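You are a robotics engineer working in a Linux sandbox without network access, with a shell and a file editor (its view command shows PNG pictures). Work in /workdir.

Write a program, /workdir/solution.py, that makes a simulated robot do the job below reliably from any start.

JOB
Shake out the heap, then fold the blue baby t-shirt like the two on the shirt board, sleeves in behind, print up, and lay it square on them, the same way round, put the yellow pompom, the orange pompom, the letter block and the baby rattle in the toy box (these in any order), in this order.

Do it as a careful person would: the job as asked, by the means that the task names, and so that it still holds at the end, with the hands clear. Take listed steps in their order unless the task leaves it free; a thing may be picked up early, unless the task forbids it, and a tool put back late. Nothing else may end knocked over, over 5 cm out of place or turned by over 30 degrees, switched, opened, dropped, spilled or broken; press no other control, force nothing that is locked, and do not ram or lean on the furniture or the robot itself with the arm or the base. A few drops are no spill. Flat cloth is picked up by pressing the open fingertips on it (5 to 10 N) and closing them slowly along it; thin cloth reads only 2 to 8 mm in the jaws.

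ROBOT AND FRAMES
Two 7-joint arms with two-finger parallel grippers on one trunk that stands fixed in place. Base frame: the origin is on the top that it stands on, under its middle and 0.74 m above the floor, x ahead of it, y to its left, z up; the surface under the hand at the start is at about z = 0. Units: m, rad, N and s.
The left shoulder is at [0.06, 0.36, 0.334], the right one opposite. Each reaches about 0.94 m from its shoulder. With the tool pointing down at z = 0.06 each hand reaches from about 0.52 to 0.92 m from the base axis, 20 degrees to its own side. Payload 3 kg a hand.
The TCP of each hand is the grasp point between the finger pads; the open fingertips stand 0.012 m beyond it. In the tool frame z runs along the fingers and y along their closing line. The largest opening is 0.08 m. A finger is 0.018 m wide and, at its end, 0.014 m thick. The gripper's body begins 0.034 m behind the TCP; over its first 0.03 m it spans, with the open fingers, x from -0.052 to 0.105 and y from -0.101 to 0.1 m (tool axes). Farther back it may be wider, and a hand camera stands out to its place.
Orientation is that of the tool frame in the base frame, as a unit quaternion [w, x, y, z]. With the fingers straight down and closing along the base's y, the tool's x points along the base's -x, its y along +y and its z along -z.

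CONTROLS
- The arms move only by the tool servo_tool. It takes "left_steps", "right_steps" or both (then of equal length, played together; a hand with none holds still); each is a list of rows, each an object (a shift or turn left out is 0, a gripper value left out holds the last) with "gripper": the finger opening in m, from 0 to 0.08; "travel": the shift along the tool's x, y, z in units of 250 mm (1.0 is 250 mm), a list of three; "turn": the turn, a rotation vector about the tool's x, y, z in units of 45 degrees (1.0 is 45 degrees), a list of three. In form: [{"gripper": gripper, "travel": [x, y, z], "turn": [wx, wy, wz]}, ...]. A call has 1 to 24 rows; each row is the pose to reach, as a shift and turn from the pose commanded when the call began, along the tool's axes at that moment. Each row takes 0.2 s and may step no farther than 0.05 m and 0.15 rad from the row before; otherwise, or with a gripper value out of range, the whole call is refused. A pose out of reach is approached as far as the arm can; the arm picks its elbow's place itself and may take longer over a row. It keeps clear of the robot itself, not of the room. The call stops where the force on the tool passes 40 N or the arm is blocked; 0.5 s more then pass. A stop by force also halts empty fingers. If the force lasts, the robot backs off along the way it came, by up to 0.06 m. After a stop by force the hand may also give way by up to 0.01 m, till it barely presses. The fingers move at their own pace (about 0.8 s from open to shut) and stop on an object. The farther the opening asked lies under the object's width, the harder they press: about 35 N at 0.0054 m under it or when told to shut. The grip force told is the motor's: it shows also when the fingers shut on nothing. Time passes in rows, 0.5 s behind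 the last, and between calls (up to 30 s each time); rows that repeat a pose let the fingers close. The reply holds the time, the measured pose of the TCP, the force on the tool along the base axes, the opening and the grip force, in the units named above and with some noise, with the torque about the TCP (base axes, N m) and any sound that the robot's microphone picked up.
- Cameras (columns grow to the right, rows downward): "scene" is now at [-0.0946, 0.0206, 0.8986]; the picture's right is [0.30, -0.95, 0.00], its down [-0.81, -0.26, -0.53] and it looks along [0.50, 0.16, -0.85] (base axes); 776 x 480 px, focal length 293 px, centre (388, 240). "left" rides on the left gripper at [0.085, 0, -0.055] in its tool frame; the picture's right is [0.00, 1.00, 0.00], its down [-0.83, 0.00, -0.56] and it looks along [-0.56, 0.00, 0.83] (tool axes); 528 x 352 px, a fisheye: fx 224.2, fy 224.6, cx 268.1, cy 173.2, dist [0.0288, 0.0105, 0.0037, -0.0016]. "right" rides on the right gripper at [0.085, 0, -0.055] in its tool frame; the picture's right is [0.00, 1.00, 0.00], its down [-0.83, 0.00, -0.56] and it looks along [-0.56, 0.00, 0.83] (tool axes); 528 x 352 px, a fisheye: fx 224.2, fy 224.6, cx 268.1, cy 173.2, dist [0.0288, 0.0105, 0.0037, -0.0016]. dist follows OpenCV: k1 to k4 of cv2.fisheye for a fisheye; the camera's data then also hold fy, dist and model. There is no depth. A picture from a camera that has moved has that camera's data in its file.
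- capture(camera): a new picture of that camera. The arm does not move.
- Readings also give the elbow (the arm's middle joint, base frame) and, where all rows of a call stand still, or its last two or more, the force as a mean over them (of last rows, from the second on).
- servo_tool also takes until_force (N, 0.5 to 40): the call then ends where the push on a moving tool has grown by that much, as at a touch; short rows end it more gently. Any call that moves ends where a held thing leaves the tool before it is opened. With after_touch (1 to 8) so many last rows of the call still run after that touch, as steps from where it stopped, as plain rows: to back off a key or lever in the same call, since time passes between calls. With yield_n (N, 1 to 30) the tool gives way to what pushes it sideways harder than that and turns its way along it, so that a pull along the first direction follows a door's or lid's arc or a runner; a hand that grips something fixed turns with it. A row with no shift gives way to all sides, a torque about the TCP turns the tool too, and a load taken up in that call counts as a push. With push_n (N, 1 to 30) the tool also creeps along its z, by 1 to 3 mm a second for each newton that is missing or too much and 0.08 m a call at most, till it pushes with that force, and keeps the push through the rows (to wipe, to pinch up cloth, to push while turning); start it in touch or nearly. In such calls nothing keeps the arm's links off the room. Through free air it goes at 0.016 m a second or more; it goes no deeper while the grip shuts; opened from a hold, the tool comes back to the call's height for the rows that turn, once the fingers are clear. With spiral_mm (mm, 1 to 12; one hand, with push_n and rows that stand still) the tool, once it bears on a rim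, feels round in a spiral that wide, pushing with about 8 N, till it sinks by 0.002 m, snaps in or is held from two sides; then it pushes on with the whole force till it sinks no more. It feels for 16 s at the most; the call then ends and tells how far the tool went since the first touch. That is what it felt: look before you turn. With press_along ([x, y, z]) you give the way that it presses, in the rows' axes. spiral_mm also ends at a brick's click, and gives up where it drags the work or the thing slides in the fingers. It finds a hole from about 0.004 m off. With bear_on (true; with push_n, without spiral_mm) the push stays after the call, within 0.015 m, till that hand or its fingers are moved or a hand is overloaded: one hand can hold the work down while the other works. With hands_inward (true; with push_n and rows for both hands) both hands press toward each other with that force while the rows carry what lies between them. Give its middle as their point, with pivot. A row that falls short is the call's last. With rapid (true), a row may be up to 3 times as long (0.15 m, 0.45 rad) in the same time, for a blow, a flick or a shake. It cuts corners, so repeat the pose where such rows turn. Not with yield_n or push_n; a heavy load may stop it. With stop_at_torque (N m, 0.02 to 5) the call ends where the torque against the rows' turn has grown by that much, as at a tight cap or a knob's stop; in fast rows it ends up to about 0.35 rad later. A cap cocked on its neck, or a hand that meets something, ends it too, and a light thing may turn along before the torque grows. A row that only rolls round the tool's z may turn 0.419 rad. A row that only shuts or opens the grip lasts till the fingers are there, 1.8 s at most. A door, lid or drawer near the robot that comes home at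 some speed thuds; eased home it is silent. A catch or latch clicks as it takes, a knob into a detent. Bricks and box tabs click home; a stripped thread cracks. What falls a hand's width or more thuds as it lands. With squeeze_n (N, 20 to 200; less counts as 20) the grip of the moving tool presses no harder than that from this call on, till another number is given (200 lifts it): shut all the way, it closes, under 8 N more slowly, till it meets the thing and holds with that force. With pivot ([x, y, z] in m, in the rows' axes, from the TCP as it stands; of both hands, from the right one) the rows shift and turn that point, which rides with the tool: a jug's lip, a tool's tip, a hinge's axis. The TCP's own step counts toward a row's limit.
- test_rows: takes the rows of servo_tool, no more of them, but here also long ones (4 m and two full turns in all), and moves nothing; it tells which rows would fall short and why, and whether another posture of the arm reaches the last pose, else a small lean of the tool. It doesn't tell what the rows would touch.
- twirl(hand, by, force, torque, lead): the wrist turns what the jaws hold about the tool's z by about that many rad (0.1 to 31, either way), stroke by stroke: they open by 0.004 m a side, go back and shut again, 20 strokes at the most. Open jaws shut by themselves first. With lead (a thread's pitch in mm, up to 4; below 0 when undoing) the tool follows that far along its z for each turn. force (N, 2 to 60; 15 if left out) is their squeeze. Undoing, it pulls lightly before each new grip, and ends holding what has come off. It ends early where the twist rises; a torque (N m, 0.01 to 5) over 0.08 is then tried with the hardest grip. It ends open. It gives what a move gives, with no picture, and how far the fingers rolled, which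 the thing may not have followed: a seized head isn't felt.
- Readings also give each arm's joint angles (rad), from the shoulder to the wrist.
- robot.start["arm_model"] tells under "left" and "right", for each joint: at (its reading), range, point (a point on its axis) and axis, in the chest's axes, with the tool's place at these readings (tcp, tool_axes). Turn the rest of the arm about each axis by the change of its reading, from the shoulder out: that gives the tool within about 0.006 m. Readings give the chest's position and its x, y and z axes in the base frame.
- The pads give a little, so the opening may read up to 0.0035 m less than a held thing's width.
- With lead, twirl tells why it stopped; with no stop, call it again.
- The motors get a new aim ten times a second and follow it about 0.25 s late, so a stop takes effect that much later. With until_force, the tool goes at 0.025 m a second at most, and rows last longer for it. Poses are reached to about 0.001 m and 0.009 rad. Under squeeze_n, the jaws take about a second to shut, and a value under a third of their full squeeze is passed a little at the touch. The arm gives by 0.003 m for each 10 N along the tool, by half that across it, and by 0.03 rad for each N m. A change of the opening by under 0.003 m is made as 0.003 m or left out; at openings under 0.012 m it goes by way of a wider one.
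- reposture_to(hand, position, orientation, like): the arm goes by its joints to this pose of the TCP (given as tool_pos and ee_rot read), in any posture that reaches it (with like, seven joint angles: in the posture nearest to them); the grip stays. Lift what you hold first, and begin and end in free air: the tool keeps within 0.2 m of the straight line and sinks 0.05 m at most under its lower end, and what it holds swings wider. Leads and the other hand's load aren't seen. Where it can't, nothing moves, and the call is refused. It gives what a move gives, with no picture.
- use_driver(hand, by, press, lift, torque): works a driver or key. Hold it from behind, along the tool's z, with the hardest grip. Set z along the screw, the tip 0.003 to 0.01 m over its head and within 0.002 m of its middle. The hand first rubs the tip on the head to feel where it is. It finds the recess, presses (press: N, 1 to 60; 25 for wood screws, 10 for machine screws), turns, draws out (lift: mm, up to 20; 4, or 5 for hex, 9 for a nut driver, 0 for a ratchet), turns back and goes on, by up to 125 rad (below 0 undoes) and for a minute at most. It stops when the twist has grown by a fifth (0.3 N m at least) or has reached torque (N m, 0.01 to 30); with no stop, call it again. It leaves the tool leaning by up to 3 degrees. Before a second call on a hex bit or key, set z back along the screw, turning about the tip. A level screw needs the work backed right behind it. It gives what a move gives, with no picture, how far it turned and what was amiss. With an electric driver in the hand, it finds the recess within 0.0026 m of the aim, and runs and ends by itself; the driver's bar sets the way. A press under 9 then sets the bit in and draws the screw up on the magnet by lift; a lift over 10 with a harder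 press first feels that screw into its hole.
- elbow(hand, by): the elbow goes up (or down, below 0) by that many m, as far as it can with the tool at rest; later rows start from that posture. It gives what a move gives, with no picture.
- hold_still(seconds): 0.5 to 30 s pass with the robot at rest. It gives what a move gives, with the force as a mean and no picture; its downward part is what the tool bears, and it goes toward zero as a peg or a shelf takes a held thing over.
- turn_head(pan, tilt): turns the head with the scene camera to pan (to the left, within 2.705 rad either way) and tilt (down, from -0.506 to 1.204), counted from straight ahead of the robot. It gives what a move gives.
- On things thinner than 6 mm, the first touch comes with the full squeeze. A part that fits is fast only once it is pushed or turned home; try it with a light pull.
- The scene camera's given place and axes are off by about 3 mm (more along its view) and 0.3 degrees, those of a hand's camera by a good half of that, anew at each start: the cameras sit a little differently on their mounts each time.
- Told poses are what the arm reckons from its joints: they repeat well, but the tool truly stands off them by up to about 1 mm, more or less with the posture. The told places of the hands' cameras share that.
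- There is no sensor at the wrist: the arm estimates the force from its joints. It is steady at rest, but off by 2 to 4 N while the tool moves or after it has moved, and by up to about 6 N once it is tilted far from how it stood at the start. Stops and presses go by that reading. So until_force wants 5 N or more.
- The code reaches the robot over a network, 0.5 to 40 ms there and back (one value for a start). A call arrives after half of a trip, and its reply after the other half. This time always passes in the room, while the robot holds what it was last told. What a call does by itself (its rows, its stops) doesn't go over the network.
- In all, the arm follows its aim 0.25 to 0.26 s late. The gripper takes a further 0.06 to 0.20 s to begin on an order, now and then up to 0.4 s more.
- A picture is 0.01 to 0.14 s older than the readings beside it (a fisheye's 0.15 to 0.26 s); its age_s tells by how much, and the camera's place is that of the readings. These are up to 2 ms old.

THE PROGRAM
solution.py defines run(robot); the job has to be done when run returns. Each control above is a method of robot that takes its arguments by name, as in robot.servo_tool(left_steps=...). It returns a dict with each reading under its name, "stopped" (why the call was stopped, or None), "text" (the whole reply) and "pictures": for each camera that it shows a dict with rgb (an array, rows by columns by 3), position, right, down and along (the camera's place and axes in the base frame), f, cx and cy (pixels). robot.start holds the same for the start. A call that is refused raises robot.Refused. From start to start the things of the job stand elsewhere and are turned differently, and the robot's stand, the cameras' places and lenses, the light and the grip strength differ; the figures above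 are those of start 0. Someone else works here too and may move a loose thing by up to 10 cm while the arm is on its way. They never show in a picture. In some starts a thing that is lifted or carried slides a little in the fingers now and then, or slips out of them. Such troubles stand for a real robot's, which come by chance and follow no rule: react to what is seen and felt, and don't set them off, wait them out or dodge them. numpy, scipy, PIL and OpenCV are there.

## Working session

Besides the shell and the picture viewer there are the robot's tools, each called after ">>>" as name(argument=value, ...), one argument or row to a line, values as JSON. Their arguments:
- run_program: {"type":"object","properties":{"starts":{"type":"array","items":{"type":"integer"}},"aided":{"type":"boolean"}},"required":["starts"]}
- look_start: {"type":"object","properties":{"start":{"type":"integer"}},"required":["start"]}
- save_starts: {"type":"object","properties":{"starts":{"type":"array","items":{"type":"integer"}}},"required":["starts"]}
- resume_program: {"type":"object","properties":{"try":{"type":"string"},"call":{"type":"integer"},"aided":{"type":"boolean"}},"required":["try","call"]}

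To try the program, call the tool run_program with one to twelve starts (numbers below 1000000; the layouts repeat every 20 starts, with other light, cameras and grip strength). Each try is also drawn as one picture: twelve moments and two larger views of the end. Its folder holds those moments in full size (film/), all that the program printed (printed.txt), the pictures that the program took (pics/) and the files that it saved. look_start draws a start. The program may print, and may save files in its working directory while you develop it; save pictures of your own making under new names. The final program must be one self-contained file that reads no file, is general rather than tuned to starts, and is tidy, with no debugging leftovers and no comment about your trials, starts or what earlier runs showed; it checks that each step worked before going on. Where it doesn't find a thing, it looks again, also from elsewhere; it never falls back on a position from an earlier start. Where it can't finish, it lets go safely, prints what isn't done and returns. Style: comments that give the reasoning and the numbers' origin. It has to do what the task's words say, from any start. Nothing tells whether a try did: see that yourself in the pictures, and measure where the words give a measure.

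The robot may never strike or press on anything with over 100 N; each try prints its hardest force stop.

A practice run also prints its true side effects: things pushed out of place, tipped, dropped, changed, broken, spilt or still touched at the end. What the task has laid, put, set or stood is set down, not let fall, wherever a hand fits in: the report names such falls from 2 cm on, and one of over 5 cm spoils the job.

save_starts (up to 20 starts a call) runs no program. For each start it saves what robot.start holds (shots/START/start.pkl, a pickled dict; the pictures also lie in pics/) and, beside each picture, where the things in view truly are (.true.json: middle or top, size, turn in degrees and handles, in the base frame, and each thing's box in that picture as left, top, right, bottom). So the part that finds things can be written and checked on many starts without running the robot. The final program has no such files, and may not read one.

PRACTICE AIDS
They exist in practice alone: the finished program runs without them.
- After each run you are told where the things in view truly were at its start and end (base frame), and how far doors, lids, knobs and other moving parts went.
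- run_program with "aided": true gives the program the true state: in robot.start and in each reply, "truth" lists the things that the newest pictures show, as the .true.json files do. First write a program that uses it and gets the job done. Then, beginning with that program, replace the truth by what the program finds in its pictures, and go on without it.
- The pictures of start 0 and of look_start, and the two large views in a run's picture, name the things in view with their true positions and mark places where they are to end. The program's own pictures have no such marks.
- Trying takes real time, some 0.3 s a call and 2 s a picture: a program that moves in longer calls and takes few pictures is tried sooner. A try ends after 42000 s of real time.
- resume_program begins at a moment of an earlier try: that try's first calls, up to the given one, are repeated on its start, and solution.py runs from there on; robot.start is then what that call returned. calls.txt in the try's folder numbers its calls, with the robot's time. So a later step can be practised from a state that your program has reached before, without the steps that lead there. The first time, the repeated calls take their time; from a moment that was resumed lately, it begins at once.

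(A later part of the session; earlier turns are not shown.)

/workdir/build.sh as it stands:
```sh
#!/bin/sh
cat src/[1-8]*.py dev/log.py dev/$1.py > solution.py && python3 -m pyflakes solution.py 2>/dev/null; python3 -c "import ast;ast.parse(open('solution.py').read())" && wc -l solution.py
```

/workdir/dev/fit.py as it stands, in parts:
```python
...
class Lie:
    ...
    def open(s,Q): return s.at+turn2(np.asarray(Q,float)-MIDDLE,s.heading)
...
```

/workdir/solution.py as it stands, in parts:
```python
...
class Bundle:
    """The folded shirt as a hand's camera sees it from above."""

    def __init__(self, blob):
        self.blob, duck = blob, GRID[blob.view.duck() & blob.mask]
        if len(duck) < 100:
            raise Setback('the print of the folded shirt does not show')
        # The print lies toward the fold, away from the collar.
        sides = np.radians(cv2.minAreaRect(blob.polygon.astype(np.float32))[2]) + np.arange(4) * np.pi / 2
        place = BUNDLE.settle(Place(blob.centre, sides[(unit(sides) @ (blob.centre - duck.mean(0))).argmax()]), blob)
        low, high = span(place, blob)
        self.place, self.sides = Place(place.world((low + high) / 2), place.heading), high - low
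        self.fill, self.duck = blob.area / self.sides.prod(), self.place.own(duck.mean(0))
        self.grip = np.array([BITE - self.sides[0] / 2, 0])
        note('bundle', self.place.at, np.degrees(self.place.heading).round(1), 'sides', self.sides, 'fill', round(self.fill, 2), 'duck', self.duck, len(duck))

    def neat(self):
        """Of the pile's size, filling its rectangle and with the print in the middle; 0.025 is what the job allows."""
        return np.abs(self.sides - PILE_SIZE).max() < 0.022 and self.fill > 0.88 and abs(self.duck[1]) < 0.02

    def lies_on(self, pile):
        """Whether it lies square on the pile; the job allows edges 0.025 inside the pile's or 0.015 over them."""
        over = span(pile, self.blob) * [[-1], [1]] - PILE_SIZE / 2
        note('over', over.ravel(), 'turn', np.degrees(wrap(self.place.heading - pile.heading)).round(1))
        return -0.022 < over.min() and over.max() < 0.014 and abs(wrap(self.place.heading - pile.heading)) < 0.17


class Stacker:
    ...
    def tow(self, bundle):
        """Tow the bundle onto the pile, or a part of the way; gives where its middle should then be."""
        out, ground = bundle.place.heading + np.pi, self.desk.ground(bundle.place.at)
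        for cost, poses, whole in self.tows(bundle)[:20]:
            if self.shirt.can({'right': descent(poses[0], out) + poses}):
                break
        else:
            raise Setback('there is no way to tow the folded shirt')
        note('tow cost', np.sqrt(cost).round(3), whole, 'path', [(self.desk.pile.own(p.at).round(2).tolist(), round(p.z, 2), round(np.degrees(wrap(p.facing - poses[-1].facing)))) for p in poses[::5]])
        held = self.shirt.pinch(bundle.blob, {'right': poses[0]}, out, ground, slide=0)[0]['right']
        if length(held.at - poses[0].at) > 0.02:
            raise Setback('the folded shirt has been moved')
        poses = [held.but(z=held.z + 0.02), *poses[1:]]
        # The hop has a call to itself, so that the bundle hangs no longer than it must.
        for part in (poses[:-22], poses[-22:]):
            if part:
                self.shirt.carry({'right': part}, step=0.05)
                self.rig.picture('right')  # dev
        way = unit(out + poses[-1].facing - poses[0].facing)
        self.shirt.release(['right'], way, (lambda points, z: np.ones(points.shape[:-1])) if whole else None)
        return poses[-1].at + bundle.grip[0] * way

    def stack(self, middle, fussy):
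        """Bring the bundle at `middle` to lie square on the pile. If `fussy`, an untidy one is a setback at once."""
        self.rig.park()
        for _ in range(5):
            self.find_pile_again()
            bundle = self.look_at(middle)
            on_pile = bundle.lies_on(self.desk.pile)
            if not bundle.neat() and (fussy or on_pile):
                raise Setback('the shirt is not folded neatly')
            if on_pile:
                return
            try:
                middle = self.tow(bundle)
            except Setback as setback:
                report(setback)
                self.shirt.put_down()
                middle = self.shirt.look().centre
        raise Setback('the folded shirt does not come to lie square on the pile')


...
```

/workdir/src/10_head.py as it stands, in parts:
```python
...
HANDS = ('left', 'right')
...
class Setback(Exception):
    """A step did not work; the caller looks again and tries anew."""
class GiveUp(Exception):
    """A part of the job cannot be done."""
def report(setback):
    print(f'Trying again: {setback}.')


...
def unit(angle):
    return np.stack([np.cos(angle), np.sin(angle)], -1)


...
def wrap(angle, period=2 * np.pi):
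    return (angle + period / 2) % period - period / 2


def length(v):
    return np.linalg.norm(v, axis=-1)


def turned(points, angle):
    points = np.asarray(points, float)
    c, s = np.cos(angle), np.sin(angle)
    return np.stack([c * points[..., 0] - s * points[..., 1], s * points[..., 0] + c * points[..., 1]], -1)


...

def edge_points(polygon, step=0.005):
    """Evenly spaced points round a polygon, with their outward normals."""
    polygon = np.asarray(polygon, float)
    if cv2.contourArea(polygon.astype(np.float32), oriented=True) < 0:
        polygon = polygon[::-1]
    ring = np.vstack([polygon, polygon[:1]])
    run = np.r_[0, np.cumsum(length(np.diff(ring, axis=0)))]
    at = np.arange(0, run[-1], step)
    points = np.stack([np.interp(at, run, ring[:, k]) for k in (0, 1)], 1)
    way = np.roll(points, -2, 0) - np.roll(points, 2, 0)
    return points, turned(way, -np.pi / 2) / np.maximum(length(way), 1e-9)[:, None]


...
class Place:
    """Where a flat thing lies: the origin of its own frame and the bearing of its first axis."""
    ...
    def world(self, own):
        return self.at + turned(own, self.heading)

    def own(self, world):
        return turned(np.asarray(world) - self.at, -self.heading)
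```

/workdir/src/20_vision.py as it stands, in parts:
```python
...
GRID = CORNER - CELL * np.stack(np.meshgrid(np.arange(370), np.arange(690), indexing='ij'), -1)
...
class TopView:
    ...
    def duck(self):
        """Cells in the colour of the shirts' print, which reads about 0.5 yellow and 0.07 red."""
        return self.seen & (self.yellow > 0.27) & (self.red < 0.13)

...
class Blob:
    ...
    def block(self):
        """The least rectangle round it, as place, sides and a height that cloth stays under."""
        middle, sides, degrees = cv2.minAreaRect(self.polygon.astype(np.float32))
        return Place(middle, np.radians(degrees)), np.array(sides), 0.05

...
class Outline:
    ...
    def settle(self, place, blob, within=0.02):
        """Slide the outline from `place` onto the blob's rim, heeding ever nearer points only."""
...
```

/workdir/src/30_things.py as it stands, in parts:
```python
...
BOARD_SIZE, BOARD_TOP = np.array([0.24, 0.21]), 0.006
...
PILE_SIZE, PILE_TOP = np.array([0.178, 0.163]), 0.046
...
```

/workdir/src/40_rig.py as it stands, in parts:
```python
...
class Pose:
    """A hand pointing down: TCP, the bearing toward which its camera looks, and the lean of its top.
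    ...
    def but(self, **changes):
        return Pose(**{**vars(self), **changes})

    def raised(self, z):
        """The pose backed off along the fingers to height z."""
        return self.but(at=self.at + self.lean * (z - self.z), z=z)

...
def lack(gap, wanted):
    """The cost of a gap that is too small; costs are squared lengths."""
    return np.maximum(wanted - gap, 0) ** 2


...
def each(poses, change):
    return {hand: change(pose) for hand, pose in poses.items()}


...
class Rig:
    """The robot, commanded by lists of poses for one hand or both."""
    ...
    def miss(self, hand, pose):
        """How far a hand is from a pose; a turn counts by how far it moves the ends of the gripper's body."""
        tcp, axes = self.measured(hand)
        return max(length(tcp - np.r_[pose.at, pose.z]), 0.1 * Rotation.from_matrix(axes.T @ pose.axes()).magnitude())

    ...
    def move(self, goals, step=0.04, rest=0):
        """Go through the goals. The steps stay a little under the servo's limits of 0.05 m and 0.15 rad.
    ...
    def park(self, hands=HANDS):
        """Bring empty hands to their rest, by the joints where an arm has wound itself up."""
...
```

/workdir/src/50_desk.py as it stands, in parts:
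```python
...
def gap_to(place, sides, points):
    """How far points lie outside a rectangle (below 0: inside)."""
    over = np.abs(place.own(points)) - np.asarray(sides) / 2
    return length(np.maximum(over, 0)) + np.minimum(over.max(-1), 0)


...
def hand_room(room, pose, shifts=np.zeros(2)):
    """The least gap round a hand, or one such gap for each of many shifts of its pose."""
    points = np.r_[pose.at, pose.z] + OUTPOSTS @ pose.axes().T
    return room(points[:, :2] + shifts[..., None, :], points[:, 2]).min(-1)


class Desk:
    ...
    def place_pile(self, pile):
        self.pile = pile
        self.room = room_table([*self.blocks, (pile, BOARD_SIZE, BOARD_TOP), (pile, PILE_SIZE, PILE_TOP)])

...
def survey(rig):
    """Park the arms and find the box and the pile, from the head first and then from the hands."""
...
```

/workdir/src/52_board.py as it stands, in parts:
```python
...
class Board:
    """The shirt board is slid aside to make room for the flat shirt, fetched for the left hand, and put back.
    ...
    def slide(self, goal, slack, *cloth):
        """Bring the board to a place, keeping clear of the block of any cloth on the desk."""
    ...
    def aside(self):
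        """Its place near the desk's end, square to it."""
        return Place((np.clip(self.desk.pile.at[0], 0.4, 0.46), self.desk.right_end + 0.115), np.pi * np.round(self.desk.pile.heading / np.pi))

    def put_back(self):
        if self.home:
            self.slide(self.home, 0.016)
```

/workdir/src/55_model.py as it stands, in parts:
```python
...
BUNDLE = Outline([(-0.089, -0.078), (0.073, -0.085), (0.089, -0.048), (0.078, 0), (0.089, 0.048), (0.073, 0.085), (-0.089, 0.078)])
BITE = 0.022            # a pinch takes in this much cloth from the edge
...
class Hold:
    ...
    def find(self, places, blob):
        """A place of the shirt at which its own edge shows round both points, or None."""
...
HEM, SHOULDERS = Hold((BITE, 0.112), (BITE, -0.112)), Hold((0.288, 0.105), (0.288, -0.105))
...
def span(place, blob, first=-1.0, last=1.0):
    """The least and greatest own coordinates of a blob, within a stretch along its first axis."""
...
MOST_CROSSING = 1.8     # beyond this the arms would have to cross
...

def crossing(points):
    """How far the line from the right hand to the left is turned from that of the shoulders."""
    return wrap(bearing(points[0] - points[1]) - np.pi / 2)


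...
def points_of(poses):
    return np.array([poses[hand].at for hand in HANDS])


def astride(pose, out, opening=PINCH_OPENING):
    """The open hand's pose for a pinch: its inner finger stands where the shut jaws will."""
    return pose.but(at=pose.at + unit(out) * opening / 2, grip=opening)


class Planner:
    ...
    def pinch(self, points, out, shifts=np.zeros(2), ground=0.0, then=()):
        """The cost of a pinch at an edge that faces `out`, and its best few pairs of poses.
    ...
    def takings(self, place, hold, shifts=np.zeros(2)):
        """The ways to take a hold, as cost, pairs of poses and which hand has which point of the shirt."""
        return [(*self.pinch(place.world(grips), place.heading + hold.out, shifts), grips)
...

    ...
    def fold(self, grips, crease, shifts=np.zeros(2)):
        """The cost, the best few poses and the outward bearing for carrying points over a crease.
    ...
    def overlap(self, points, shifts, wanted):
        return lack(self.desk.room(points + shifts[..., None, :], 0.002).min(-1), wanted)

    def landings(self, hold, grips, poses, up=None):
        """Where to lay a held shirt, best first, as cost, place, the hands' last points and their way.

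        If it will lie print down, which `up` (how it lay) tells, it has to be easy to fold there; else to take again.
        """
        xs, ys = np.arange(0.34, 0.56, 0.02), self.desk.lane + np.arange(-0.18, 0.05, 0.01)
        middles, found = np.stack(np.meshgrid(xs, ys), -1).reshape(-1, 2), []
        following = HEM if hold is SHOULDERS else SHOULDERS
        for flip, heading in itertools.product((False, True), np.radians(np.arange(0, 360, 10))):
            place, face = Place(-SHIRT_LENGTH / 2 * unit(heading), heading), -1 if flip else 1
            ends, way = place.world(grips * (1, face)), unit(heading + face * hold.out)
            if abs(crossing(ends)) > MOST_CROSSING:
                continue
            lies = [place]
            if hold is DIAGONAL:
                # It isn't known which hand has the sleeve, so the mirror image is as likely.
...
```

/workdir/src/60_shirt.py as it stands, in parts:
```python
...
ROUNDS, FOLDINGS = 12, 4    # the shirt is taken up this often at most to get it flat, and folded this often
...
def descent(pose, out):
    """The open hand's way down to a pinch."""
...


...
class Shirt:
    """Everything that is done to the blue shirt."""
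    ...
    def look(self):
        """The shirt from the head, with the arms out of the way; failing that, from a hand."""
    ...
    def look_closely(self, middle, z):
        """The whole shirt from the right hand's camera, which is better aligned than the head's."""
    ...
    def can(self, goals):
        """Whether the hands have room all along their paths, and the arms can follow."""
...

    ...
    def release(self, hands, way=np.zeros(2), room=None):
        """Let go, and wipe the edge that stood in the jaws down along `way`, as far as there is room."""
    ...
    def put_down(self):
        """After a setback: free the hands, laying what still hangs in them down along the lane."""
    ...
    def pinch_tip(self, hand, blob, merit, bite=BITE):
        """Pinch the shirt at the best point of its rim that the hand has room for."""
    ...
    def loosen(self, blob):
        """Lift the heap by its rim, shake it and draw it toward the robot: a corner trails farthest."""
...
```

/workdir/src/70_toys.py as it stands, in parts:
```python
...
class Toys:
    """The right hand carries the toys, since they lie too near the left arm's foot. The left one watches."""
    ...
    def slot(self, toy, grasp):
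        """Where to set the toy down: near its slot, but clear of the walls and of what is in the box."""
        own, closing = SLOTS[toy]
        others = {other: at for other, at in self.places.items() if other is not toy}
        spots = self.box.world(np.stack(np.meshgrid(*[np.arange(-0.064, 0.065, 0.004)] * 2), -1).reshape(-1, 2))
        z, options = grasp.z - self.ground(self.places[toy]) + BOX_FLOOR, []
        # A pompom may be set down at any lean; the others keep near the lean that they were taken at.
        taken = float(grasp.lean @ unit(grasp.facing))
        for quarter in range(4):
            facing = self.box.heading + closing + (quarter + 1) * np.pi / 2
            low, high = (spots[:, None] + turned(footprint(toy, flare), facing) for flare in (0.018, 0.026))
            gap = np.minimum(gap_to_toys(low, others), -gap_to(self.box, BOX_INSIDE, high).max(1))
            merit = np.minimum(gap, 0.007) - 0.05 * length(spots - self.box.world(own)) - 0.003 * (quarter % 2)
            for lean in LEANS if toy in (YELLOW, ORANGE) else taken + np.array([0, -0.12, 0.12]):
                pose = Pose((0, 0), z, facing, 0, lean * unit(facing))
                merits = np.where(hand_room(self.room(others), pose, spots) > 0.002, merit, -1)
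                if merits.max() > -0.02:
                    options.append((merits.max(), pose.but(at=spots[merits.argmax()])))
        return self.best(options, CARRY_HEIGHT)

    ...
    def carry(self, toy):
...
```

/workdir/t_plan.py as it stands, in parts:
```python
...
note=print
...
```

View /workdir/start0/pics/000_scene.png

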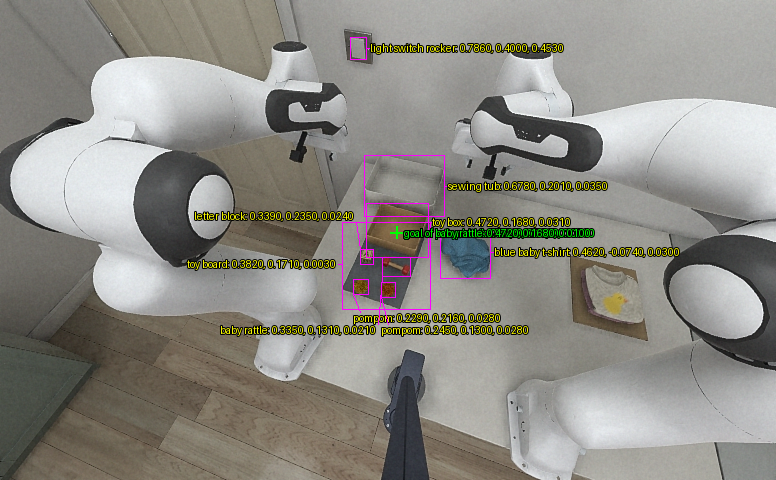

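```bash
cd /workdir && cp -r src bak/src_034 && cat > src/65_stack.py <<'E'


# ---------------------------------------------------------------- onto the pile

# The fold stands up in the jaws, so it comes to lie this much farther from the hands than it was at the pinch.
OVERSHOOT = 0.018
HARD = 0.03 ** 2        # the cost at which half of all poses fail


class Bundle:
    """The folded shirt as a hand's camera sees it from above."""

    def __init__(self, blob):
        self.blob, duck = blob, GRID[blob.view.duck() & blob.mask]
        if len(duck) < 100:
            raise Setback('the print of the folded shirt does not show')
        # The print lies toward the fold, away from the collar.
        sides = blob.block()[0].heading + np.arange(4) * np.pi / 2
        place = BUNDLE.settle(Place(blob.centre, sides[(unit(sides) @ (blob.centre - duck.mean(0))).argmax()]), blob)
        low, high = span(place, blob)
        self.place, self.sides = Place(place.world((low + high) / 2), place.heading), high - low
        self.fill, self.duck = blob.area / self.sides.prod(), self.place.own(duck.mean(0))
        # It keeps its shape when it hangs from both ends of its fold. At the pile the left hand has the first.
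        low, high = span(self.place, blob, last=0.045 - self.sides[0] / 2)[:, 1]
        self.grips = np.array([(BITE - self.sides[0] / 2, side) for side in (high - 0.016, low + 0.016)])
        self.drop = self.sides[0] - BITE
        note('bundle', self.place.at, np.degrees(self.place.heading).round(1), 'sides', self.sides, 'fill', round(self.fill, 2), 'duck', self.duck, len(duck), 'grips', self.grips[:, 1])

    def neat(self, slack):
        """Of the pile's size, filling its rectangle but for neck and shoulders, and with the print in the middle."""
        return np.abs(self.sides - PILE_SIZE).max() < slack and self.fill > 0.85 and abs(self.duck[1]) < 0.02

    def lies_on(self, pile):
        """Whether it lies square on the pile; the job allows edges 0.025 inside the pile's or 0.015 over them."""
        over = span(pile, self.blob) * [[-1], [1]] - PILE_SIZE / 2
        note('over', over.ravel(), 'turn', np.degrees(wrap(self.place.heading - pile.heading)).round(1))
        return -0.022 < over.min() and over.max() < 0.014 and abs(wrap(self.place.heading - pile.heading)) < 0.17


def hop(held, heading, landing, turn, drop):
    """The hands' paths from a pinch at the fold of a bundle with that heading to the poses that let it go.

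    They rise and sink on arcs round its collar end, because dragged cloth would take the pile's top shirt along.
    """
    def shifted(poses, way, back, rise):
        return each(poses, lambda pose: pose.but(at=pose.at + back * unit(way), z=pose.z + rise, grip=0))

    top, radius = max(held['left'].z, landing['left'].z) + drop + 0.04, drop - 0.02
    lifting = [shifted(held, heading, 0.8 * drop * (1 - np.cos(a)), (top - held['left'].z) * np.sin(a))
               for a in np.radians((15, 40, 65, 90))]
    laying = [shifted(landing, heading + turn, drop - 0.005, top - landing['left'].z)]
    laying += [shifted(landing, heading + turn, radius * (1 - np.sin(a)) + 0.015 * (0.5 - a / np.pi), radius * np.cos(a))
               for a in np.radians((0, 25, 45, 65, 90))]
    # In between they keep their distance while their line turns.
    first, last = Place(points_of(lifting[-1]).mean(0), 0), Place(points_of(laying[0]).mean(0), turn)
    for t in np.linspace(0, 1, 2 + int(abs(turn) / 0.35))[1:-1]:
        now = Place(first.at + t * (last.at - first.at), t * turn)
        lifting.append({hand: Pose(now.world(first.own(pose.at)), top, pose.facing + now.heading, 0,
                                   turned((1 - t) * pose.lean + t * turned(landing[hand].lean, -turn), now.heading))
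                        for hand, pose in lifting[3].items()})
    return {hand: [stage[hand] for stage in lifting + laying] for hand in HANDS}


class Stacker:
    """Brings the folded shirt onto the pile, which is fetched to where both hands reach it."""

    def __init__(self, shirt, board):
        self.shirt, self.board, self.rig, self.desk = shirt, board, shirt.rig, shirt.desk

    def taking(self, place, grips, ground=0.0, shifts=np.zeros(2)):
        """The cost and the best few pairs of poses for hanging the bundle up from a place."""
        if abs(crossing(place.world(grips))) > MOST_CROSSING + 0.2:
            return np.ones(shifts.shape[:-1]), []
        hanging = place.world(grips + (0.13, 0)), ground + 0.2
        return self.shirt.plan.pinch(place.world(grips), place.heading + np.pi, shifts, ground, then=[hanging])

    def laying(self, place, grips, ground=0.0, shifts=np.zeros(2)):
        """The same for laying it there; the fingertips stop 0.012 higher, over its four layers."""
        return self.taking(place, grips + (OVERSHOOT, 0), ground + 0.012, shifts)

    def dock(self, bundle):
        """The cost and the place of the board at which the bundle is best carried over, with 0.02 to spare."""
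        middles = lattice(np.arange(0.36, 0.47, 0.02), np.arange(-0.5, -0.2, 0.01))
        cost, ranked = self.taking(bundle.place, bundle.grips)
        found = [(1, None)]
        for heading in np.radians(np.arange(-20, 41, 10)) if ranked else ():
            board = Place((0, 0), heading)
            room = functools.partial(room_among, [(board, BOARD_SIZE, BOARD_TOP), (board, PILE_SIZE, PILE_TOP)])
            costs = (cost + self.laying(board, bundle.grips, PILE_TOP, middles - (0, 0.01))[0] + 0.0002 * heading ** 2
                     + 4 * lack(room(bundle.blob.rim[::4] - middles[:, None], 0).min(1), 0.04)
                     + sum(lack(hand_room(room, pose, -middles), 0.025) for pose in ranked[0].values()))
            found.append((costs.min(), Place(middles[costs.argmin()], heading)))
        return min(found, key=lambda option: option[0])

    def stopovers(self, bundle):
        """Places on the desk from which the bundle is easier to carry over, best first, with the grips to get there.

        The hands' line can't make a half turn, so a bundle that points at the robot is laid down sideways, and the
        hands change ends. The farther left it then lies, the nearer the board can come.
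        """
        middles, found = lattice(np.arange(0.34, 0.53, 0.02), self.desk.lane + np.arange(-0.1, 0.11, 0.01)), []
        for grips, heading in itertools.product((bundle.grips, bundle.grips[::-1]), np.radians(np.arange(-110, 111, 5))):
            cost, ranked = self.taking(bundle.place, grips)
            if ranked:
                place = Place((0, 0), heading)
                costs = (cost + self.laying(place, grips, 0.0, middles)[0] + self.taking(place, bundle.grips, 0.0, middles)[0]
                         + self.shirt.plan.overlap(place.world(BUNDLE.points[::5]), middles, 0.03) + 0.05 * lack(middles[:, 1], -0.1))
                found.append((costs.min(), grips, Place(middles[costs.argmin()], heading)))
        note('stopover costs', [(np.sqrt(c).round(3).item(), p.at.round(2).tolist(), round(np.degrees(p.heading))) for c, g, p in sorted(found, key=lambda option: option[0])[:4]])
        return [option[1:] for option in sorted(found, key=lambda option: option[0])[:12]]

    def carry_over(self, bundle, goals):
        """Hang the bundle up and lay it at the first of the goals that the arms can do; gives its middle there."""
        self.rig.park()
        start, ground = bundle.place, self.desk.ground(bundle.place.at)
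        for grips, goal in goals:
            turn = crossing(goal.world(grips)) - crossing(start.world(grips))
            takes, lays = self.taking(start, grips, ground)[1], self.laying(goal, grips, self.desk.ground(goal.at))[1]
            for take, landing in itertools.product(takes[:3], lays[:3]):
                paths = hop(take, start.heading, landing, turn, bundle.drop)
                if self.shirt.can({hand: descent(take[hand], start.heading + np.pi) + paths[hand] for hand in HANDS}):
                    note('hop to', goal.at, np.degrees(goal.heading).round(), 'crossing', np.degrees([crossing(start.world(grips)), crossing(goal.world(grips))]).round(), 'leans', [round(float(length(p.lean)), 2) for p in (*take.values(), *landing.values())], 'costs', np.sqrt([self.taking(start, grips, ground)[0], self.laying(goal, grips, self.desk.ground(goal.at))[0]]))
                    held = self.shirt.pinch(bundle.blob, take, start.heading + np.pi, ground, slide=0)[0]
                    if length(points_of(held) - points_of(take)).max() > 0.025:
                        raise Setback('the folded shirt has been moved')
                    self.shirt.carry(hop(held, start.heading, landing, turn, bundle.drop), step=0.03)
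                    self.shirt.release(HANDS, -unit(goal.heading))
                    self.rig.park()
                    return goal.at
        raise Setback('the arms cannot carry the folded shirt over')

    def look_at(self, middle):
        return Bundle(self.shirt.look_closely(middle, 0.274))

    def stack(self, middle, fussy):
        """Bring the bundle at `middle` to lie square on the pile. If `fussy`, an untidy one is a setback at once."""
        hardest = HARD
        self.rig.park()
        for _ in range(7):
            bundle = self.look_at(middle)
            on_pile = self.desk.ground(bundle.place.at) > 0
            square = on_pile and bundle.lies_on(self.board.find())
            # The job allows 0.025 on the size. Hanging evens the bundle out, so it may be further off before.
            if not bundle.neat(0.024 if on_pile else 0.04) and (fussy or square):
                raise Setback('the shirt is not folded neatly')
            if square:
                return
            try:
                if not on_pile:
                    cost, dock = self.dock(bundle)
                    note('dock cost', np.sqrt(cost).round(3))
                    if cost > hardest:
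                        middle, hardest = self.carry_over(bundle, self.stopovers(bundle)), 4 * HARD
                        continue
                    self.board.slide(dock, 0.022, bundle.blob.block())
                    bundle = self.look_at(bundle.place.at)
                middle = self.carry_over(bundle, [(bundle.grips, self.desk.pile)])
            except Setback as setback:
                report(setback)
                self.shirt.put_down()
                middle, hardest = self.shirt.look().centre, HARD if hardest == 0 else 0
        raise Setback('the folded shirt does not come to lie square on the pile')
E
cat > src/80_main.py <<'E'


# ---------------------------------------------------------------- the job

def make_room(shirt, board):
    """Slide the shirt board aside; a shirt that lies on it is taken off first."""
    blob = shirt.look()
    if gap_to(shirt.desk.pile, BOARD_SIZE, blob.points).min() < 0.005:
        shirt.loosen(blob)
        blob = shirt.look()
    try:
        board.slide(board.aside(), 0.035, blob.block())
    except Setback as setback:
        report(setback)


def fold_and_stack(shirt, board):
    for tries_left in range(FOLDINGS - 1, -1, -1):
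        try:
            make_room(shirt, board)
            return Stacker(shirt, board).stack(shirt.fold(), fussy=tries_left > 0)
        except Setback as setback:
            report(setback)
            shirt.put_down()
    raise GiveUp('the shirt does not lie neatly folded on the pile')


def put_board_back(shirt, board):
    if board.home:
        blob = shirt.look()
        board.slide(board.home, 0.016, *([] if shirt.desk.ground(blob.centre) else [blob.block()]))


def run(robot):
    rig = Rig(robot)
    try:
        desk = survey(rig)
    except (Setback, GiveUp) as trouble:
        print(f'Nothing is done: {trouble}.')
        return
    shirt, board = Shirt(rig, desk), Board(rig, desk)
    for job, step in (('the shirt', lambda: fold_and_stack(shirt, board)),
                      ('putting the shirt board back', lambda: put_board_back(shirt, board)),
                      ('the toys', Toys(rig, desk).put_away)):
        try:
            step()
        except (Setback, GiveUp) as trouble:
            print(f'Not done with {job}: {trouble}.')
    with contextlib.suppress(Setback):
        rig.park()
E
python3 - <<'E'
import re
p='/workdir/src/52_board.py'; s=open(p).read()
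s=s[:s.index("\n    def put_back(self):")]
open(p,'w').write(s)
p='/workdir/src/10_head.py'; s=open(p).read()
s=s.replace('''def edge_points(''','''def lattice(xs, ys):
    return np.stack(np.meshgrid(xs, ys), -1).reshape(-1, 2)


def edge_points(''',1)
open(p,'w').write(s)
p='/workdir/src/55_model.py'; s=open(p).read()
s=s.replace('''        xs, ys = np.arange(0.34, 0.56, 0.02), self.desk.lane + np.arange(-0.18, 0.05, 0.01)
        middles, found = np.stack(np.meshgrid(xs, ys), -1).reshape(-1, 2), []
''','''        middles, found = lattice(np.arange(0.34, 0.56, 0.02), self.desk.lane + np.arange(-0.18, 0.05, 0.01)), []
''')
open(p,'w').write(s)
p='/workdir/src/70_toys.py'; s=open(p).read()
s=s.replace("np.stack(np.meshgrid(*[np.arange(-0.064, 0.065, 0.004)] * 2), -1).reshape(-1, 2)","lattice(*2 * [np.arange(-0.064, 0.065, 0.004)])")
open(p,'w').write(s)
E
tail -c 300 src/52_board.py
cat > dev/t_dock.py <<'E'
exec(open('/workdir/t_plan.py').read().split("if __name__")[0])
np.set_printoptions(precision=3,suppress=True,linewidth=200)
class FB:
    def __init__(s,place):
        s.place=place; s.sides=np.array([0.175,0.16]); s.drop=0.153; s.grips=np.array([(-0.065,0.06),(-0.065,-0.06)])
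        class blob: rim=place.world(BUNDLE.points)
        s.blob=blob
if __name__=='__main__':
  for s in map(int,sys.argv[1:]):
    d=desk(s); B=Board(None,d); d.place_pile(B.aside()); S=Shirt(None,d); K=Stacker(S,B); P=S.plan
    for hold in (SHOULDERS,HEM):
        t=time.time()
        p0=Place((0.28,d.lane-0.05),0); c,ranked,grips=P.takings(p0,hold)[0]
        for up in (False,True):
            c,q,e,w=P.landings(hold,grips,ranked[0],up)[0]
            b=FB(Place(q.world((0.08,0)),q.heading+np.pi)); t=time.time(); c,dock=K.dock(b)
            out=f'{s} bundle {b.place.at} {np.degrees(wrap(b.place.heading)):.0f} dock {np.sqrt(c):.3f} '+(f'{dock.at} {np.degrees(dock.heading):.0f}' if dock else '')
            if c>HARD:
                g,p=K.stopovers(b)[0]; b=FB(p); c,dock=K.dock(b); out+=f' -> {p.at} {np.degrees(p.heading):.0f} dock {np.sqrt(c):.3f} {dock.at} {np.degrees(dock.heading):.0f}'
            print(out,round(time.time()-t,1),flush=True)
        break
E
python3 dev/t_dock.py 0 2 5 11 12 16
```

```text
])
        raise Setback('the shirt board does not go where it is pushed')

    def aside(self):
        """Its place near the desk's end, square to it."""
        return Place((np.clip(self.desk.pile.at[0], 0.4, 0.46), self.desk.right_end + 0.115), np.pi * np.round(self.desk.pile.heading / np.pi))
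stopover costs [(0.09, [0.36, -0.05], 90), (0.091, [0.36, -0.05], 85), (0.091, [0.36, -0.05], 95), (0.092, [0.34, -0.05], 80)]
0 bundle [ 0.395 -0.283] -160 dock 1.000  -> [ 0.36  -0.052] 90 dock 0.065 [ 0.38 -0.42] 0 1.3
0 bundle [ 0.498 -0.167] 30 dock 0.022 [ 0.36 -0.43] 0 0.2
stopover costs [(0.09, [0.34, 0.0], 90), (0.09, [0.34, -0.04], -90), (0.091, [0.34, -0.04], 85), (0.091, [0.34, 0.02], 95)]
2 bundle [ 0.371 -0.173] -140 dock 1.000  -> [0.34  0.005] 90 dock 0.065 [ 0.38 -0.42] 0 1.3
2 bundle [ 0.469 -0.087] 40 dock 0.020 [ 0.38 -0.42] 0 0.1
stopover costs [(0.091, [0.38, -0.07], 85), (0.091, [0.38, -0.07], 90), (0.092, [0.38, -0.07], 80), (0.093, [0.36, -0.07], 95)]
5 bundle [ 0.391 -0.282] -140 dock 1.000  -> [ 0.38  -0.074] 85 dock 0.060 [ 0.38 -0.42] 0 1.4
stopover costs [(0.025, [0.4, -0.09], 25), (0.025, [0.36, -0.09], 30), (0.025, [0.42, -0.1], 20), (0.025, [0.36, -0.09], 35)]
5 bundle [ 0.469 -0.186] 40 dock 0.031 [ 0.4  -0.47] 20 -> [ 0.4   -0.094] 25 dock 0.019 [ 0.38 -0.42] 0 3.7
stopover costs [(0.091, [0.4, -0.1], 85), (0.092, [0.4, -0.1], 90), (0.092, [0.42, -0.11], 80), (0.094, [0.4, -0.11], 75)]
11 bundle [ 0.391 -0.316] -170 dock 1.000  -> [ 0.4 -0.1] 85 dock 0.060 [ 0.38 -0.42] 0 2.1
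stopover costs [(0.024, [0.48, -0.12], 30), (0.024, [0.52, -0.12], 35), (0.025, [0.4, -0.13], 25), (0.025, [0.42, -0.14], 20)]
11 bundle [ 0.525 -0.229] 20 dock 0.039 [ 0.36 -0.49] 20 -> [ 0.48 -0.12] 30 dock 0.019 [ 0.38 -0.42] 0 2.6
stopover costs [(0.09, [0.34, 0.0], 90), (0.09, [0.34, -0.02], -90), (0.091, [0.34, -0.04], 85), (0.091, [0.34, -0.04], -95)]
12 bundle [ 0.402 -0.184] -150 dock 1.000  -> [0.34  0.001] 90 dock 0.065 [ 0.38 -0.42] 0 1.3
12 bundle [ 0.498 -0.084] 30 dock 0.019 [ 0.38 -0.42] 0 0.1
stopover costs [(0.09, [0.34, -0.02], 90), (0.091, [0.34, -0.04], 85), (0.091, [0.34, -0.02], 95), (0.091, [0.4, -0.1], -95)]
16 bundle [ 0.422 -0.25 ] -150 dock 1.000  -> [ 0.34  -0.015] 90 dock 0.065 [ 0.38 -0.42] 0 1.3
16 bundle [ 0.498 -0.15 ] 30 dock 0.019 [ 0.38 -0.42] 0 0.1
```

```bash
cd /workdir && cat > dev/x.py <<'E'
import traceback
class FB:
    def __init__(s,place):
        s.place=place; s.sides=np.array([0.175,0.16]); s.drop=0.153; s.grips=np.array([(-0.065,0.06),(-0.065,-0.06)])
        class blob: rim=place.world(BUNDLE.points)
        s.blob=blob
STAT={}
def run(robot):
  g=Rig(robot)
  try:
    d=survey(g); S=Shirt(g,d); B=Board(g,d); K=Stacker(S,B); by=d.box.at[1]; note('box',d.box.at)
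    blob=S.look(); B.slide(B.aside(),0.035,blob.block())
    blob=S.look(); p=S.pinch_tip('right',blob,lambda r:-r[:,0]*0-length(r-blob.centre),bite=0.04)
    x=d.wall-0.1
    S.carry({'right':[p.but(z=0.4),Pose((x,by-0.72),0.4,0),Pose((x,by-0.72),0.08,0)]}); S.release(['right']); blob=S.look(); note('heap',blob.centre,blob.block()[1])
    B.slide(Place((0.38,-0.42),0),0.022,blob.block())
    S.check_hold=lambda:None
    def pinch(blob,poses,out,ground,slide):
        g.move(each(poses,lambda p:astride(p,out).raised(ground+0.14)),rest=1)
        g.move(each(poses,lambda p:astride(p,out).raised(ground+0.045)))
        g.move(each(poses,lambda p:p.but(z=p.z+0.003,grip=0)),step=0.01)
        return poses,None
    S.pinch=pinch
    play=g.play
    def counted(paths,**k):
        r=play(paths,**k)
        if len(paths)==2:
            STAT['miss']=max(STAT.get('miss',0),max(g.miss(h,p[-1]) for h,p in paths.items())); STAT['stops']=STAT.get('stops',0)+bool(r)
            STAT['elbow']=min(STAT.get('elbow',1),*[g.state[h+'_elbow'][2] for h in HANDS])
        return r
    g.play=counted
    carry=S.carry
    def carry2(goals,**k):
        STAT.clear(); t=g.state['t']; carry(goals,**k); note('   RESULT',{k:round(float(v),3) for k,v in STAT.items()},'time',round(g.state['t']-t,1))
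    S.carry=carry2
    for x,dy in ((0.42,0.05),(0.36,0.05),(0.48,0.05),(0.42,-0.01)):
      for h in (75,90,-90,-105):
        goal=Place((x,d.lane+dy),np.radians(h)); note('TEST',x,round(d.lane+dy,2),h)
        b=FB(Place((0.39,-0.17),np.radians(-150)))
        for b,goals in ((b,[(b.grips[::-1],goal)]),(FB(goal),[(b.grips,d.pile)])):
            try: K.carry_over(b,goals)
            except Setback as e: note('   RESULT setback',str(e)[:150]); S.put_down()
    B.slide(B.home,0.016,blob.block())
  except Exception as e: note('FAILED',traceback.format_exc()[-600:])
E
./build.sh x
```

```text
1949 solution.py
```

>>> run_program(
  starts=[0,2,5,11,12,16],
  aided=true,
)

```text
start 0: the program ran to its end; ended at 929 s after 475 calls; force stops 0; side effects: none; picture: runs/035_start0/film.png
truly, at the start (base frame, m): blue baby t-shirt middle [0.462, -0.074, 0.03], its own corners (two of the hem, then the upper outer ends) [[0.477, -0.103, 0.001], [0.414, -0.128, 0.002], [0.385, -0.109, 0.001], [0.524, -0.022, 0.001]], the middle of its top edge [0.426, -0.087, 0.034], 22% lying open; pompom middle [0.229, 0.216, 0.028], turned 178.0 degrees; toy box top [0.472, 0.168, 0.01], turned -92.0 degrees; pompom middle [0.245, 0.13, 0.028], turned -92.0 degrees; letter block middle [0.339, 0.235, 0.024], turned -84.0 degrees; baby rattle middle [0.335, 0.131, 0.021], turned -98.0 degrees; light switch rocker middle [0.786, 0.4, 0.453], turned to 7.0 degrees (shut -7.0, open 7.0); toy box middle [0.472, 0.168, 0.031], turned -92.0 degrees; toy board middle [0.382, 0.171, 0.003], turned -92.0 degrees; sewing tub middle [0.678, 0.201, 0.035], turned -90.0 degrees
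truly, at the end (base frame, m): blue baby t-shirt middle [0.691, -0.536, 0.038], its own corners (two of the hem, then the upper outer ends) [[0.712, -0.532, 0.001], [0.668, -0.53, 0.002], [0.642, -0.495, 0.001], [0.711, -0.452, 0.009]], the middle of its top edge [0.627, -0.543, 0.048], 18% lying open; pompom middle [0.229, 0.216, 0.028], turned 178.0 degrees; toy box top [0.475, 0.184, 0.01], turned -94.0 degrees; pompom middle [0.245, 0.13, 0.028], turned -92.0 degrees; letter block middle [0.339, 0.235, 0.024], turned -84.0 degrees; baby rattle middle [0.335, 0.131, 0.021], turned -98.0 degrees; folded baby t-shirt middle [0.446, -0.543, 0.036], turned -88.0 degrees; folded baby t-shirt middle [0.452, -0.541, 0.016], turned -90.0 degrees; shirt board middle [0.449, -0.54, 0.003], turned -89.0 degrees; toy box middle [0.475, 0.184, 0.031], turned -94.0 degrees; toy board middle [0.382, 0.171, 0.003], turned -92.0 degrees; light switch rocker middle [0.786, 0.4, 0.453], turned to 7.0 degrees (shut -7.0, open 7.0); sewing tub middle [0.678, 0.201, 0.035], turned -90.0 degrees
truly, parts that move: light switch rocker turns from -7 (shut) to 7 (open) degrees: 7 at the start, 7 to 7 on the way, 7 at the end

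start 2: the program ran to its end; ended at 198 s after 108 calls; force stops 0; side effects: pile board was pushed out of place; picture: runs/035_start2/film.png
truly, at the start (base frame, m): blue baby t-shirt middle [0.416, 0.024, 0.034], its own corners (two of the hem, then the upper outer ends) [[0.455, -0.024, 0.002], [0.44, 0.005, 0.002], [0.467, 0.103, 0.006], [0.326, -0.014, 0.001]], the middle of its top edge [0.373, 0.103, 0.007], 23% lying open; pompom middle [0.204, 0.305, 0.028], turned -90.0 degrees; toy box top [0.429, 0.255, 0.01], turned -90.0 degrees; pompom middle [0.204, 0.21, 0.028], turned -90.0 degrees; letter block middle [0.294, 0.317, 0.024], turned -82.0 degrees; baby rattle middle [0.278, 0.227, 0.021], turned 83.0 degrees; sewing tub middle [0.629, 0.28, 0.035], turned -90.0 degrees; toy board middle [0.339, 0.255, 0.003], turned -90.0 degrees; toy box middle [0.429, 0.255, 0.031], turned -90.0 degrees; light switch rocker middle [0.735, 0.5, 0.453], turned to 7.0 degrees (shut -7.0, open 7.0)
truly, at the end (base frame, m): blue baby t-shirt middle [0.614, -0.465, 0.031], its own corners (two of the hem, then the upper outer ends) [[0.668, -0.516, 0.002], [0.654, -0.433, 0.002], [0.596, -0.396, 0.003], [0.63, -0.541, 0.001]], the middle of its top edge [0.579, -0.501, 0.002], 22% lying open; pompom middle [0.204, 0.305, 0.028], turned -90.0 degrees; toy box top [0.429, 0.255, 0.01], turned -90.0 degrees; pompom middle [0.204, 0.21, 0.028], turned -90.0 degrees; letter block middle [0.294, 0.317, 0.024], turned -82.0 degrees; baby rattle middle [0.278, 0.227, 0.021], turned 83.0 degrees; folded baby t-shirt middle [0.391, -0.5, 0.036], turned -81.0 degrees; folded baby t-shirt middle [0.397, -0.493, 0.016], turned -82.0 degrees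; shirt board middle [0.394, -0.497, 0.003], turned -81.0 degrees; toy box middle [0.429, 0.255, 0.031], turned -90.0 degrees; toy board middle [0.339, 0.255, 0.003], turned -90.0 degrees; label feeder middle [0.235, -0.914, 0.038], turned -90.0 degrees; sewing tub middle [0.629, 0.28, 0.035], turned -90.0 degrees; light switch rocker middle [0.735, 0.5, 0.453], turned to 7.0 degrees (shut -7.0, open 7.0)
truly, parts that move: light switch rocker turns from -7 (shut) to 7 (open) degrees: 7 at the start, 7 to 7 on the way, 7 at the end

start 5: the program ran to its end; ended at 888 s after 497 calls; force stops 0; side effects: none; picture: runs/035_start5/film.png
truly, at the start (base frame, m): blue baby t-shirt middle [0.416, -0.076, 0.034], its own corners (two of the hem, then the upper outer ends) [[0.455, -0.124, 0.002], [0.44, -0.095, 0.002], [0.467, 0.002, 0.006], [0.326, -0.114, 0.001]], the middle of its top edge [0.373, 0.003, 0.007], 23% lying open; pompom middle [0.197, 0.217, 0.028], turned -95.0 degrees; toy box top [0.416, 0.146, 0.01], turned -95.0 degrees; pompom middle [0.194, 0.131, 0.028], turned -85.0 degrees; letter block middle [0.288, 0.22, 0.024], turned -87.0 degrees; baby rattle middle [0.278, 0.117, 0.021], turned -101.0 degrees; light switch rocker middle [0.736, 0.4, 0.453], turned to 7.0 degrees (shut -7.0, open 7.0); toy box middle [0.416, 0.146, 0.031], turned -95.0 degrees; sewing tub middle [0.629, 0.18, 0.035], turned -90.0 degrees; toy board middle [0.327, 0.154, 0.003], turned -95.0 degrees
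truly, at the end (base frame, m): blue baby t-shirt middle [0.609, -0.588, 0.026], its own corners (two of the hem, then the upper outer ends) [[0.655, -0.616, 0.007], [0.667, -0.536, 0.002], [0.601, -0.499, 0.004], [0.622, -0.652, 0.001]], the middle of its top edge [0.542, -0.625, 0.006], 25% lying open; pompom middle [0.197, 0.217, 0.028], turned -95.0 degrees; toy box top [0.422, 0.159, 0.01], turned -99.0 degrees; pompom middle [0.194, 0.131, 0.028], turned -85.0 degrees; letter block middle [0.288, 0.22, 0.024], turned -87.0 degrees; baby rattle middle [0.278, 0.117, 0.021], turned -101.0 degrees; folded baby t-shirt middle [0.426, -0.511, 0.036], turned -96.0 degrees; folded baby t-shirt middle [0.431, -0.516, 0.016], turned -96.0 degrees; shirt board middle [0.43, -0.509, 0.003], turned -94.0 degrees; toy box middle [0.422, 0.159, 0.031], turned -99.0 degrees; toy board middle [0.327, 0.154, 0.003], turned -95.0 degrees; light switch rocker middle [0.736, 0.4, 0.453], turned to 7.0 degrees (shut -7.0, open 7.0); sewing tub middle [0.629, 0.18, 0.035], turned -90.0 degrees
truly, parts that move: light switch rocker turns from -7 (shut) to 7 (open) degrees: 7 at the start, 7 to 7 on the way, 7 at the end

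start 11: the program ran to its end; ended at 870 s after 547 calls; force stops 0; side effects: none; picture: runs/035_start11/film.png
truly, at the start (base frame, m): blue baby t-shirt middle [0.446, -0.085, 0.03], its own corners (two of the hem, then the upper outer ends) [[0.431, -0.057, 0.001], [0.494, -0.032, 0.002], [0.523, -0.051, 0.001], [0.384, -0.138, 0.001]], the middle of its top edge [0.482, -0.073, 0.034], 22% lying open; pompom middle [0.248, 0.172, 0.028], turned -90.0 degrees; toy box top [0.473, 0.12, 0.01], turned -90.0 degrees; pompom middle [0.248, 0.077, 0.028], turned -90.0 degrees; letter block middle [0.338, 0.183, 0.024], turned -82.0 degrees; baby rattle middle [0.338, 0.079, 0.021], turned -96.0 degrees; light switch rocker middle [0.785, 0.4, 0.453], turned to 7.0 degrees (shut -7.0, open 7.0); sewing tub middle [0.676, 0.172, 0.035], turned -91.0 degrees; toy box middle [0.473, 0.12, 0.031], turned -90.0 degrees; toy board middle [0.383, 0.121, 0.003], turned -90.0 degrees
truly, at the end (base frame, m): blue baby t-shirt middle [0.679, -0.59, 0.029], its own corners (two of the hem, then the upper outer ends) [[0.709, -0.575, 0.002], [0.77, -0.584, 0.004], [0.739, -0.617, 0.001], [0.603, -0.618, 0.001]], the middle of its top edge [0.714, -0.614, 0.027], 21% lying open; pompom middle [0.248, 0.172, 0.028], turned -90.0 degrees; toy box top [0.474, 0.122, 0.01], turned -91.0 degrees; pompom middle [0.248, 0.077, 0.028], turned -90.0 degrees; letter block middle [0.338, 0.183, 0.024], turned -82.0 degrees; baby rattle middle [0.338, 0.079, 0.021], turned -96.0 degrees; folded baby t-shirt middle [0.41, -0.529, 0.036], turned -61.0 degrees; folded baby t-shirt middle [0.413, -0.524, 0.016], turned -62.0 degrees; shirt board middle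 [0.412, -0.525, 0.003], turned -61.0 degrees; toy box middle [0.474, 0.122, 0.031], turned -91.0 degrees; toy board middle [0.383, 0.121, 0.003], turned -90.0 degrees; light switch rocker middle [0.785, 0.4, 0.453], turned to 7.0 degrees (shut -7.0, open 7.0); sewing tub middle [0.678, 0.176, 0.035], turned -91.0 degrees
truly, parts that move: light switch rocker turns from -7 (shut) to 7 (open) degrees: 7 at the start, 7 to 7 on the way, 7 at the end

start 12: the program ran to its end; ended at 823 s after 427 calls; force stops 0; side effects: none; picture: runs/035_start12/film.png
truly, at the start (base frame, m): blue baby t-shirt middle [0.442, 0.017, 0.034], its own corners (two of the hem, then the upper outer ends) [[0.403, 0.064, 0.002], [0.418, 0.035, 0.002], [0.391, -0.062, 0.006], [0.532, 0.055, 0.001]], the middle of its top edge [0.485, -0.063, 0.007], 23% lying open; pompom middle [0.252, 0.319, 0.028], turned -90.0 degrees; toy box top [0.478, 0.271, 0.01], turned -90.0 degrees; pompom middle [0.234, 0.244, 0.028], turned -90.0 degrees; letter block middle [0.342, 0.332, 0.024], turned -82.0 degrees; baby rattle middle [0.343, 0.228, 0.021], turned -96.0 degrees; light switch rocker middle [0.785, 0.5, 0.453], turned to 7.0 degrees (shut -7.0, open 7.0); toy box middle [0.478, 0.271, 0.031], turned -90.0 degrees; toy board middle [0.388, 0.27, 0.003], turned -90.0 degrees; sewing tub middle [0.679, 0.28, 0.035], turned -90.0 degrees
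truly, at the end (base frame, m): blue baby t-shirt middle [0.696, -0.453, 0.028], its own corners (two of the hem, then the upper outer ends) [[0.644, -0.422, 0.002], [0.681, -0.439, 0.007], [0.732, -0.475, 0.001], [0.69, -0.373, 0.001]], the middle of its top edge [0.755, -0.419, 0.003], 23% lying open; pompom middle [0.252, 0.319, 0.028], turned -90.0 degrees; toy box top [0.478, 0.271, 0.01], turned -90.0 degrees; pompom middle [0.234, 0.244, 0.028], turned -90.0 degrees; letter block middle [0.342, 0.332, 0.024], turned -82.0 degrees; baby rattle middle [0.343, 0.228, 0.021], turned -96.0 degrees; folded baby t-shirt middle [0.427, -0.455, 0.036], turned -78.0 degrees; folded baby t-shirt middle [0.433, -0.447, 0.016], turned -79.0 degrees; shirt board middle [0.428, -0.451, 0.003], turned -78.0 degrees; toy board middle [0.388, 0.27, 0.003], turned -90.0 degrees; toy box middle [0.478, 0.271, 0.031], turned -90.0 degrees; sewing tub middle [0.679, 0.28, 0.035], turned -90.0 degrees
truly, parts that move: light switch rocker turns from -7 (shut) to 7 (open) degrees: 7 at the start, 7 to 7 on the way, 7 at the end

start 16: the program ran to its end; ended at 821 s after 445 calls; force stops 0; side effects: none; picture: runs/035_start16/film.png
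truly, at the start (base frame, m): blue baby t-shirt middle [0.446, -0.035, 0.03], its own corners (two of the hem, then the upper outer ends) [[0.431, -0.007, 0.001], [0.494, 0.018, 0.002], [0.523, -0.001, 0.001], [0.384, -0.088, 0.002]], the middle of its top edge [0.482, -0.023, 0.034], 22% lying open; pompom middle [0.254, 0.255, 0.028], turned -90.0 degrees; toy box top [0.479, 0.205, 0.01], turned -90.0 degrees; pompom middle [0.254, 0.16, 0.028], turned -90.0 degrees; letter block middle [0.334, 0.256, 0.024], turned -36.0 degrees; baby rattle middle [0.344, 0.163, 0.021], turned -96.0 degrees; toy box middle [0.479, 0.205, 0.031], turned -90.0 degrees; toy board middle [0.389, 0.205, 0.003], turned -90.0 degrees; light switch rocker middle [0.785, 0.45, 0.453], turned to 7.0 degrees (shut -7.0, open 7.0); sewing tub middle [0.679, 0.23, 0.035], turned -90.0 degrees
truly, at the end (base frame, m): blue baby t-shirt middle [0.683, -0.511, 0.028], its own corners (two of the hem, then the upper outer ends) [[0.712, -0.487, 0.002], [0.775, -0.49, 0.002], [0.735, -0.525, 0.001], [0.599, -0.525, 0.001]], the middle of its top edge [0.723, -0.543, 0.035], 23% lying open; pompom middle [0.254, 0.255, 0.028], turned -90.0 degrees; toy box top [0.479, 0.205, 0.01], turned -90.0 degrees; pompom middle [0.254, 0.16, 0.028], turned -90.0 degrees; letter block middle [0.334, 0.256, 0.024], turned -36.0 degrees; baby rattle middle [0.344, 0.163, 0.021], turned -96.0 degrees; folded baby t-shirt middle [0.343, -0.425, 0.036], turned -116.0 degrees; folded baby t-shirt middle [0.347, -0.43, 0.016], turned -118.0 degrees; shirt board middle [0.347, -0.424, 0.003], turned -117.0 degrees; toy board middle [0.389, 0.205, 0.003], turned -90.0 degrees; toy box middle [0.479, 0.205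, 0.031], turned -90.0 degrees; sewing tub middle [0.679, 0.23, 0.035], turned -90.0 degrees; light switch rocker middle [0.785, 0.45, 0.453], turned to 7.0 degrees (shut -7.0, open 7.0)
truly, parts that move: light switch rocker turns from -7 (shut) to 7 (open) degrees: 7 at the start, 7 to 7 on the way, 7 at the end
```

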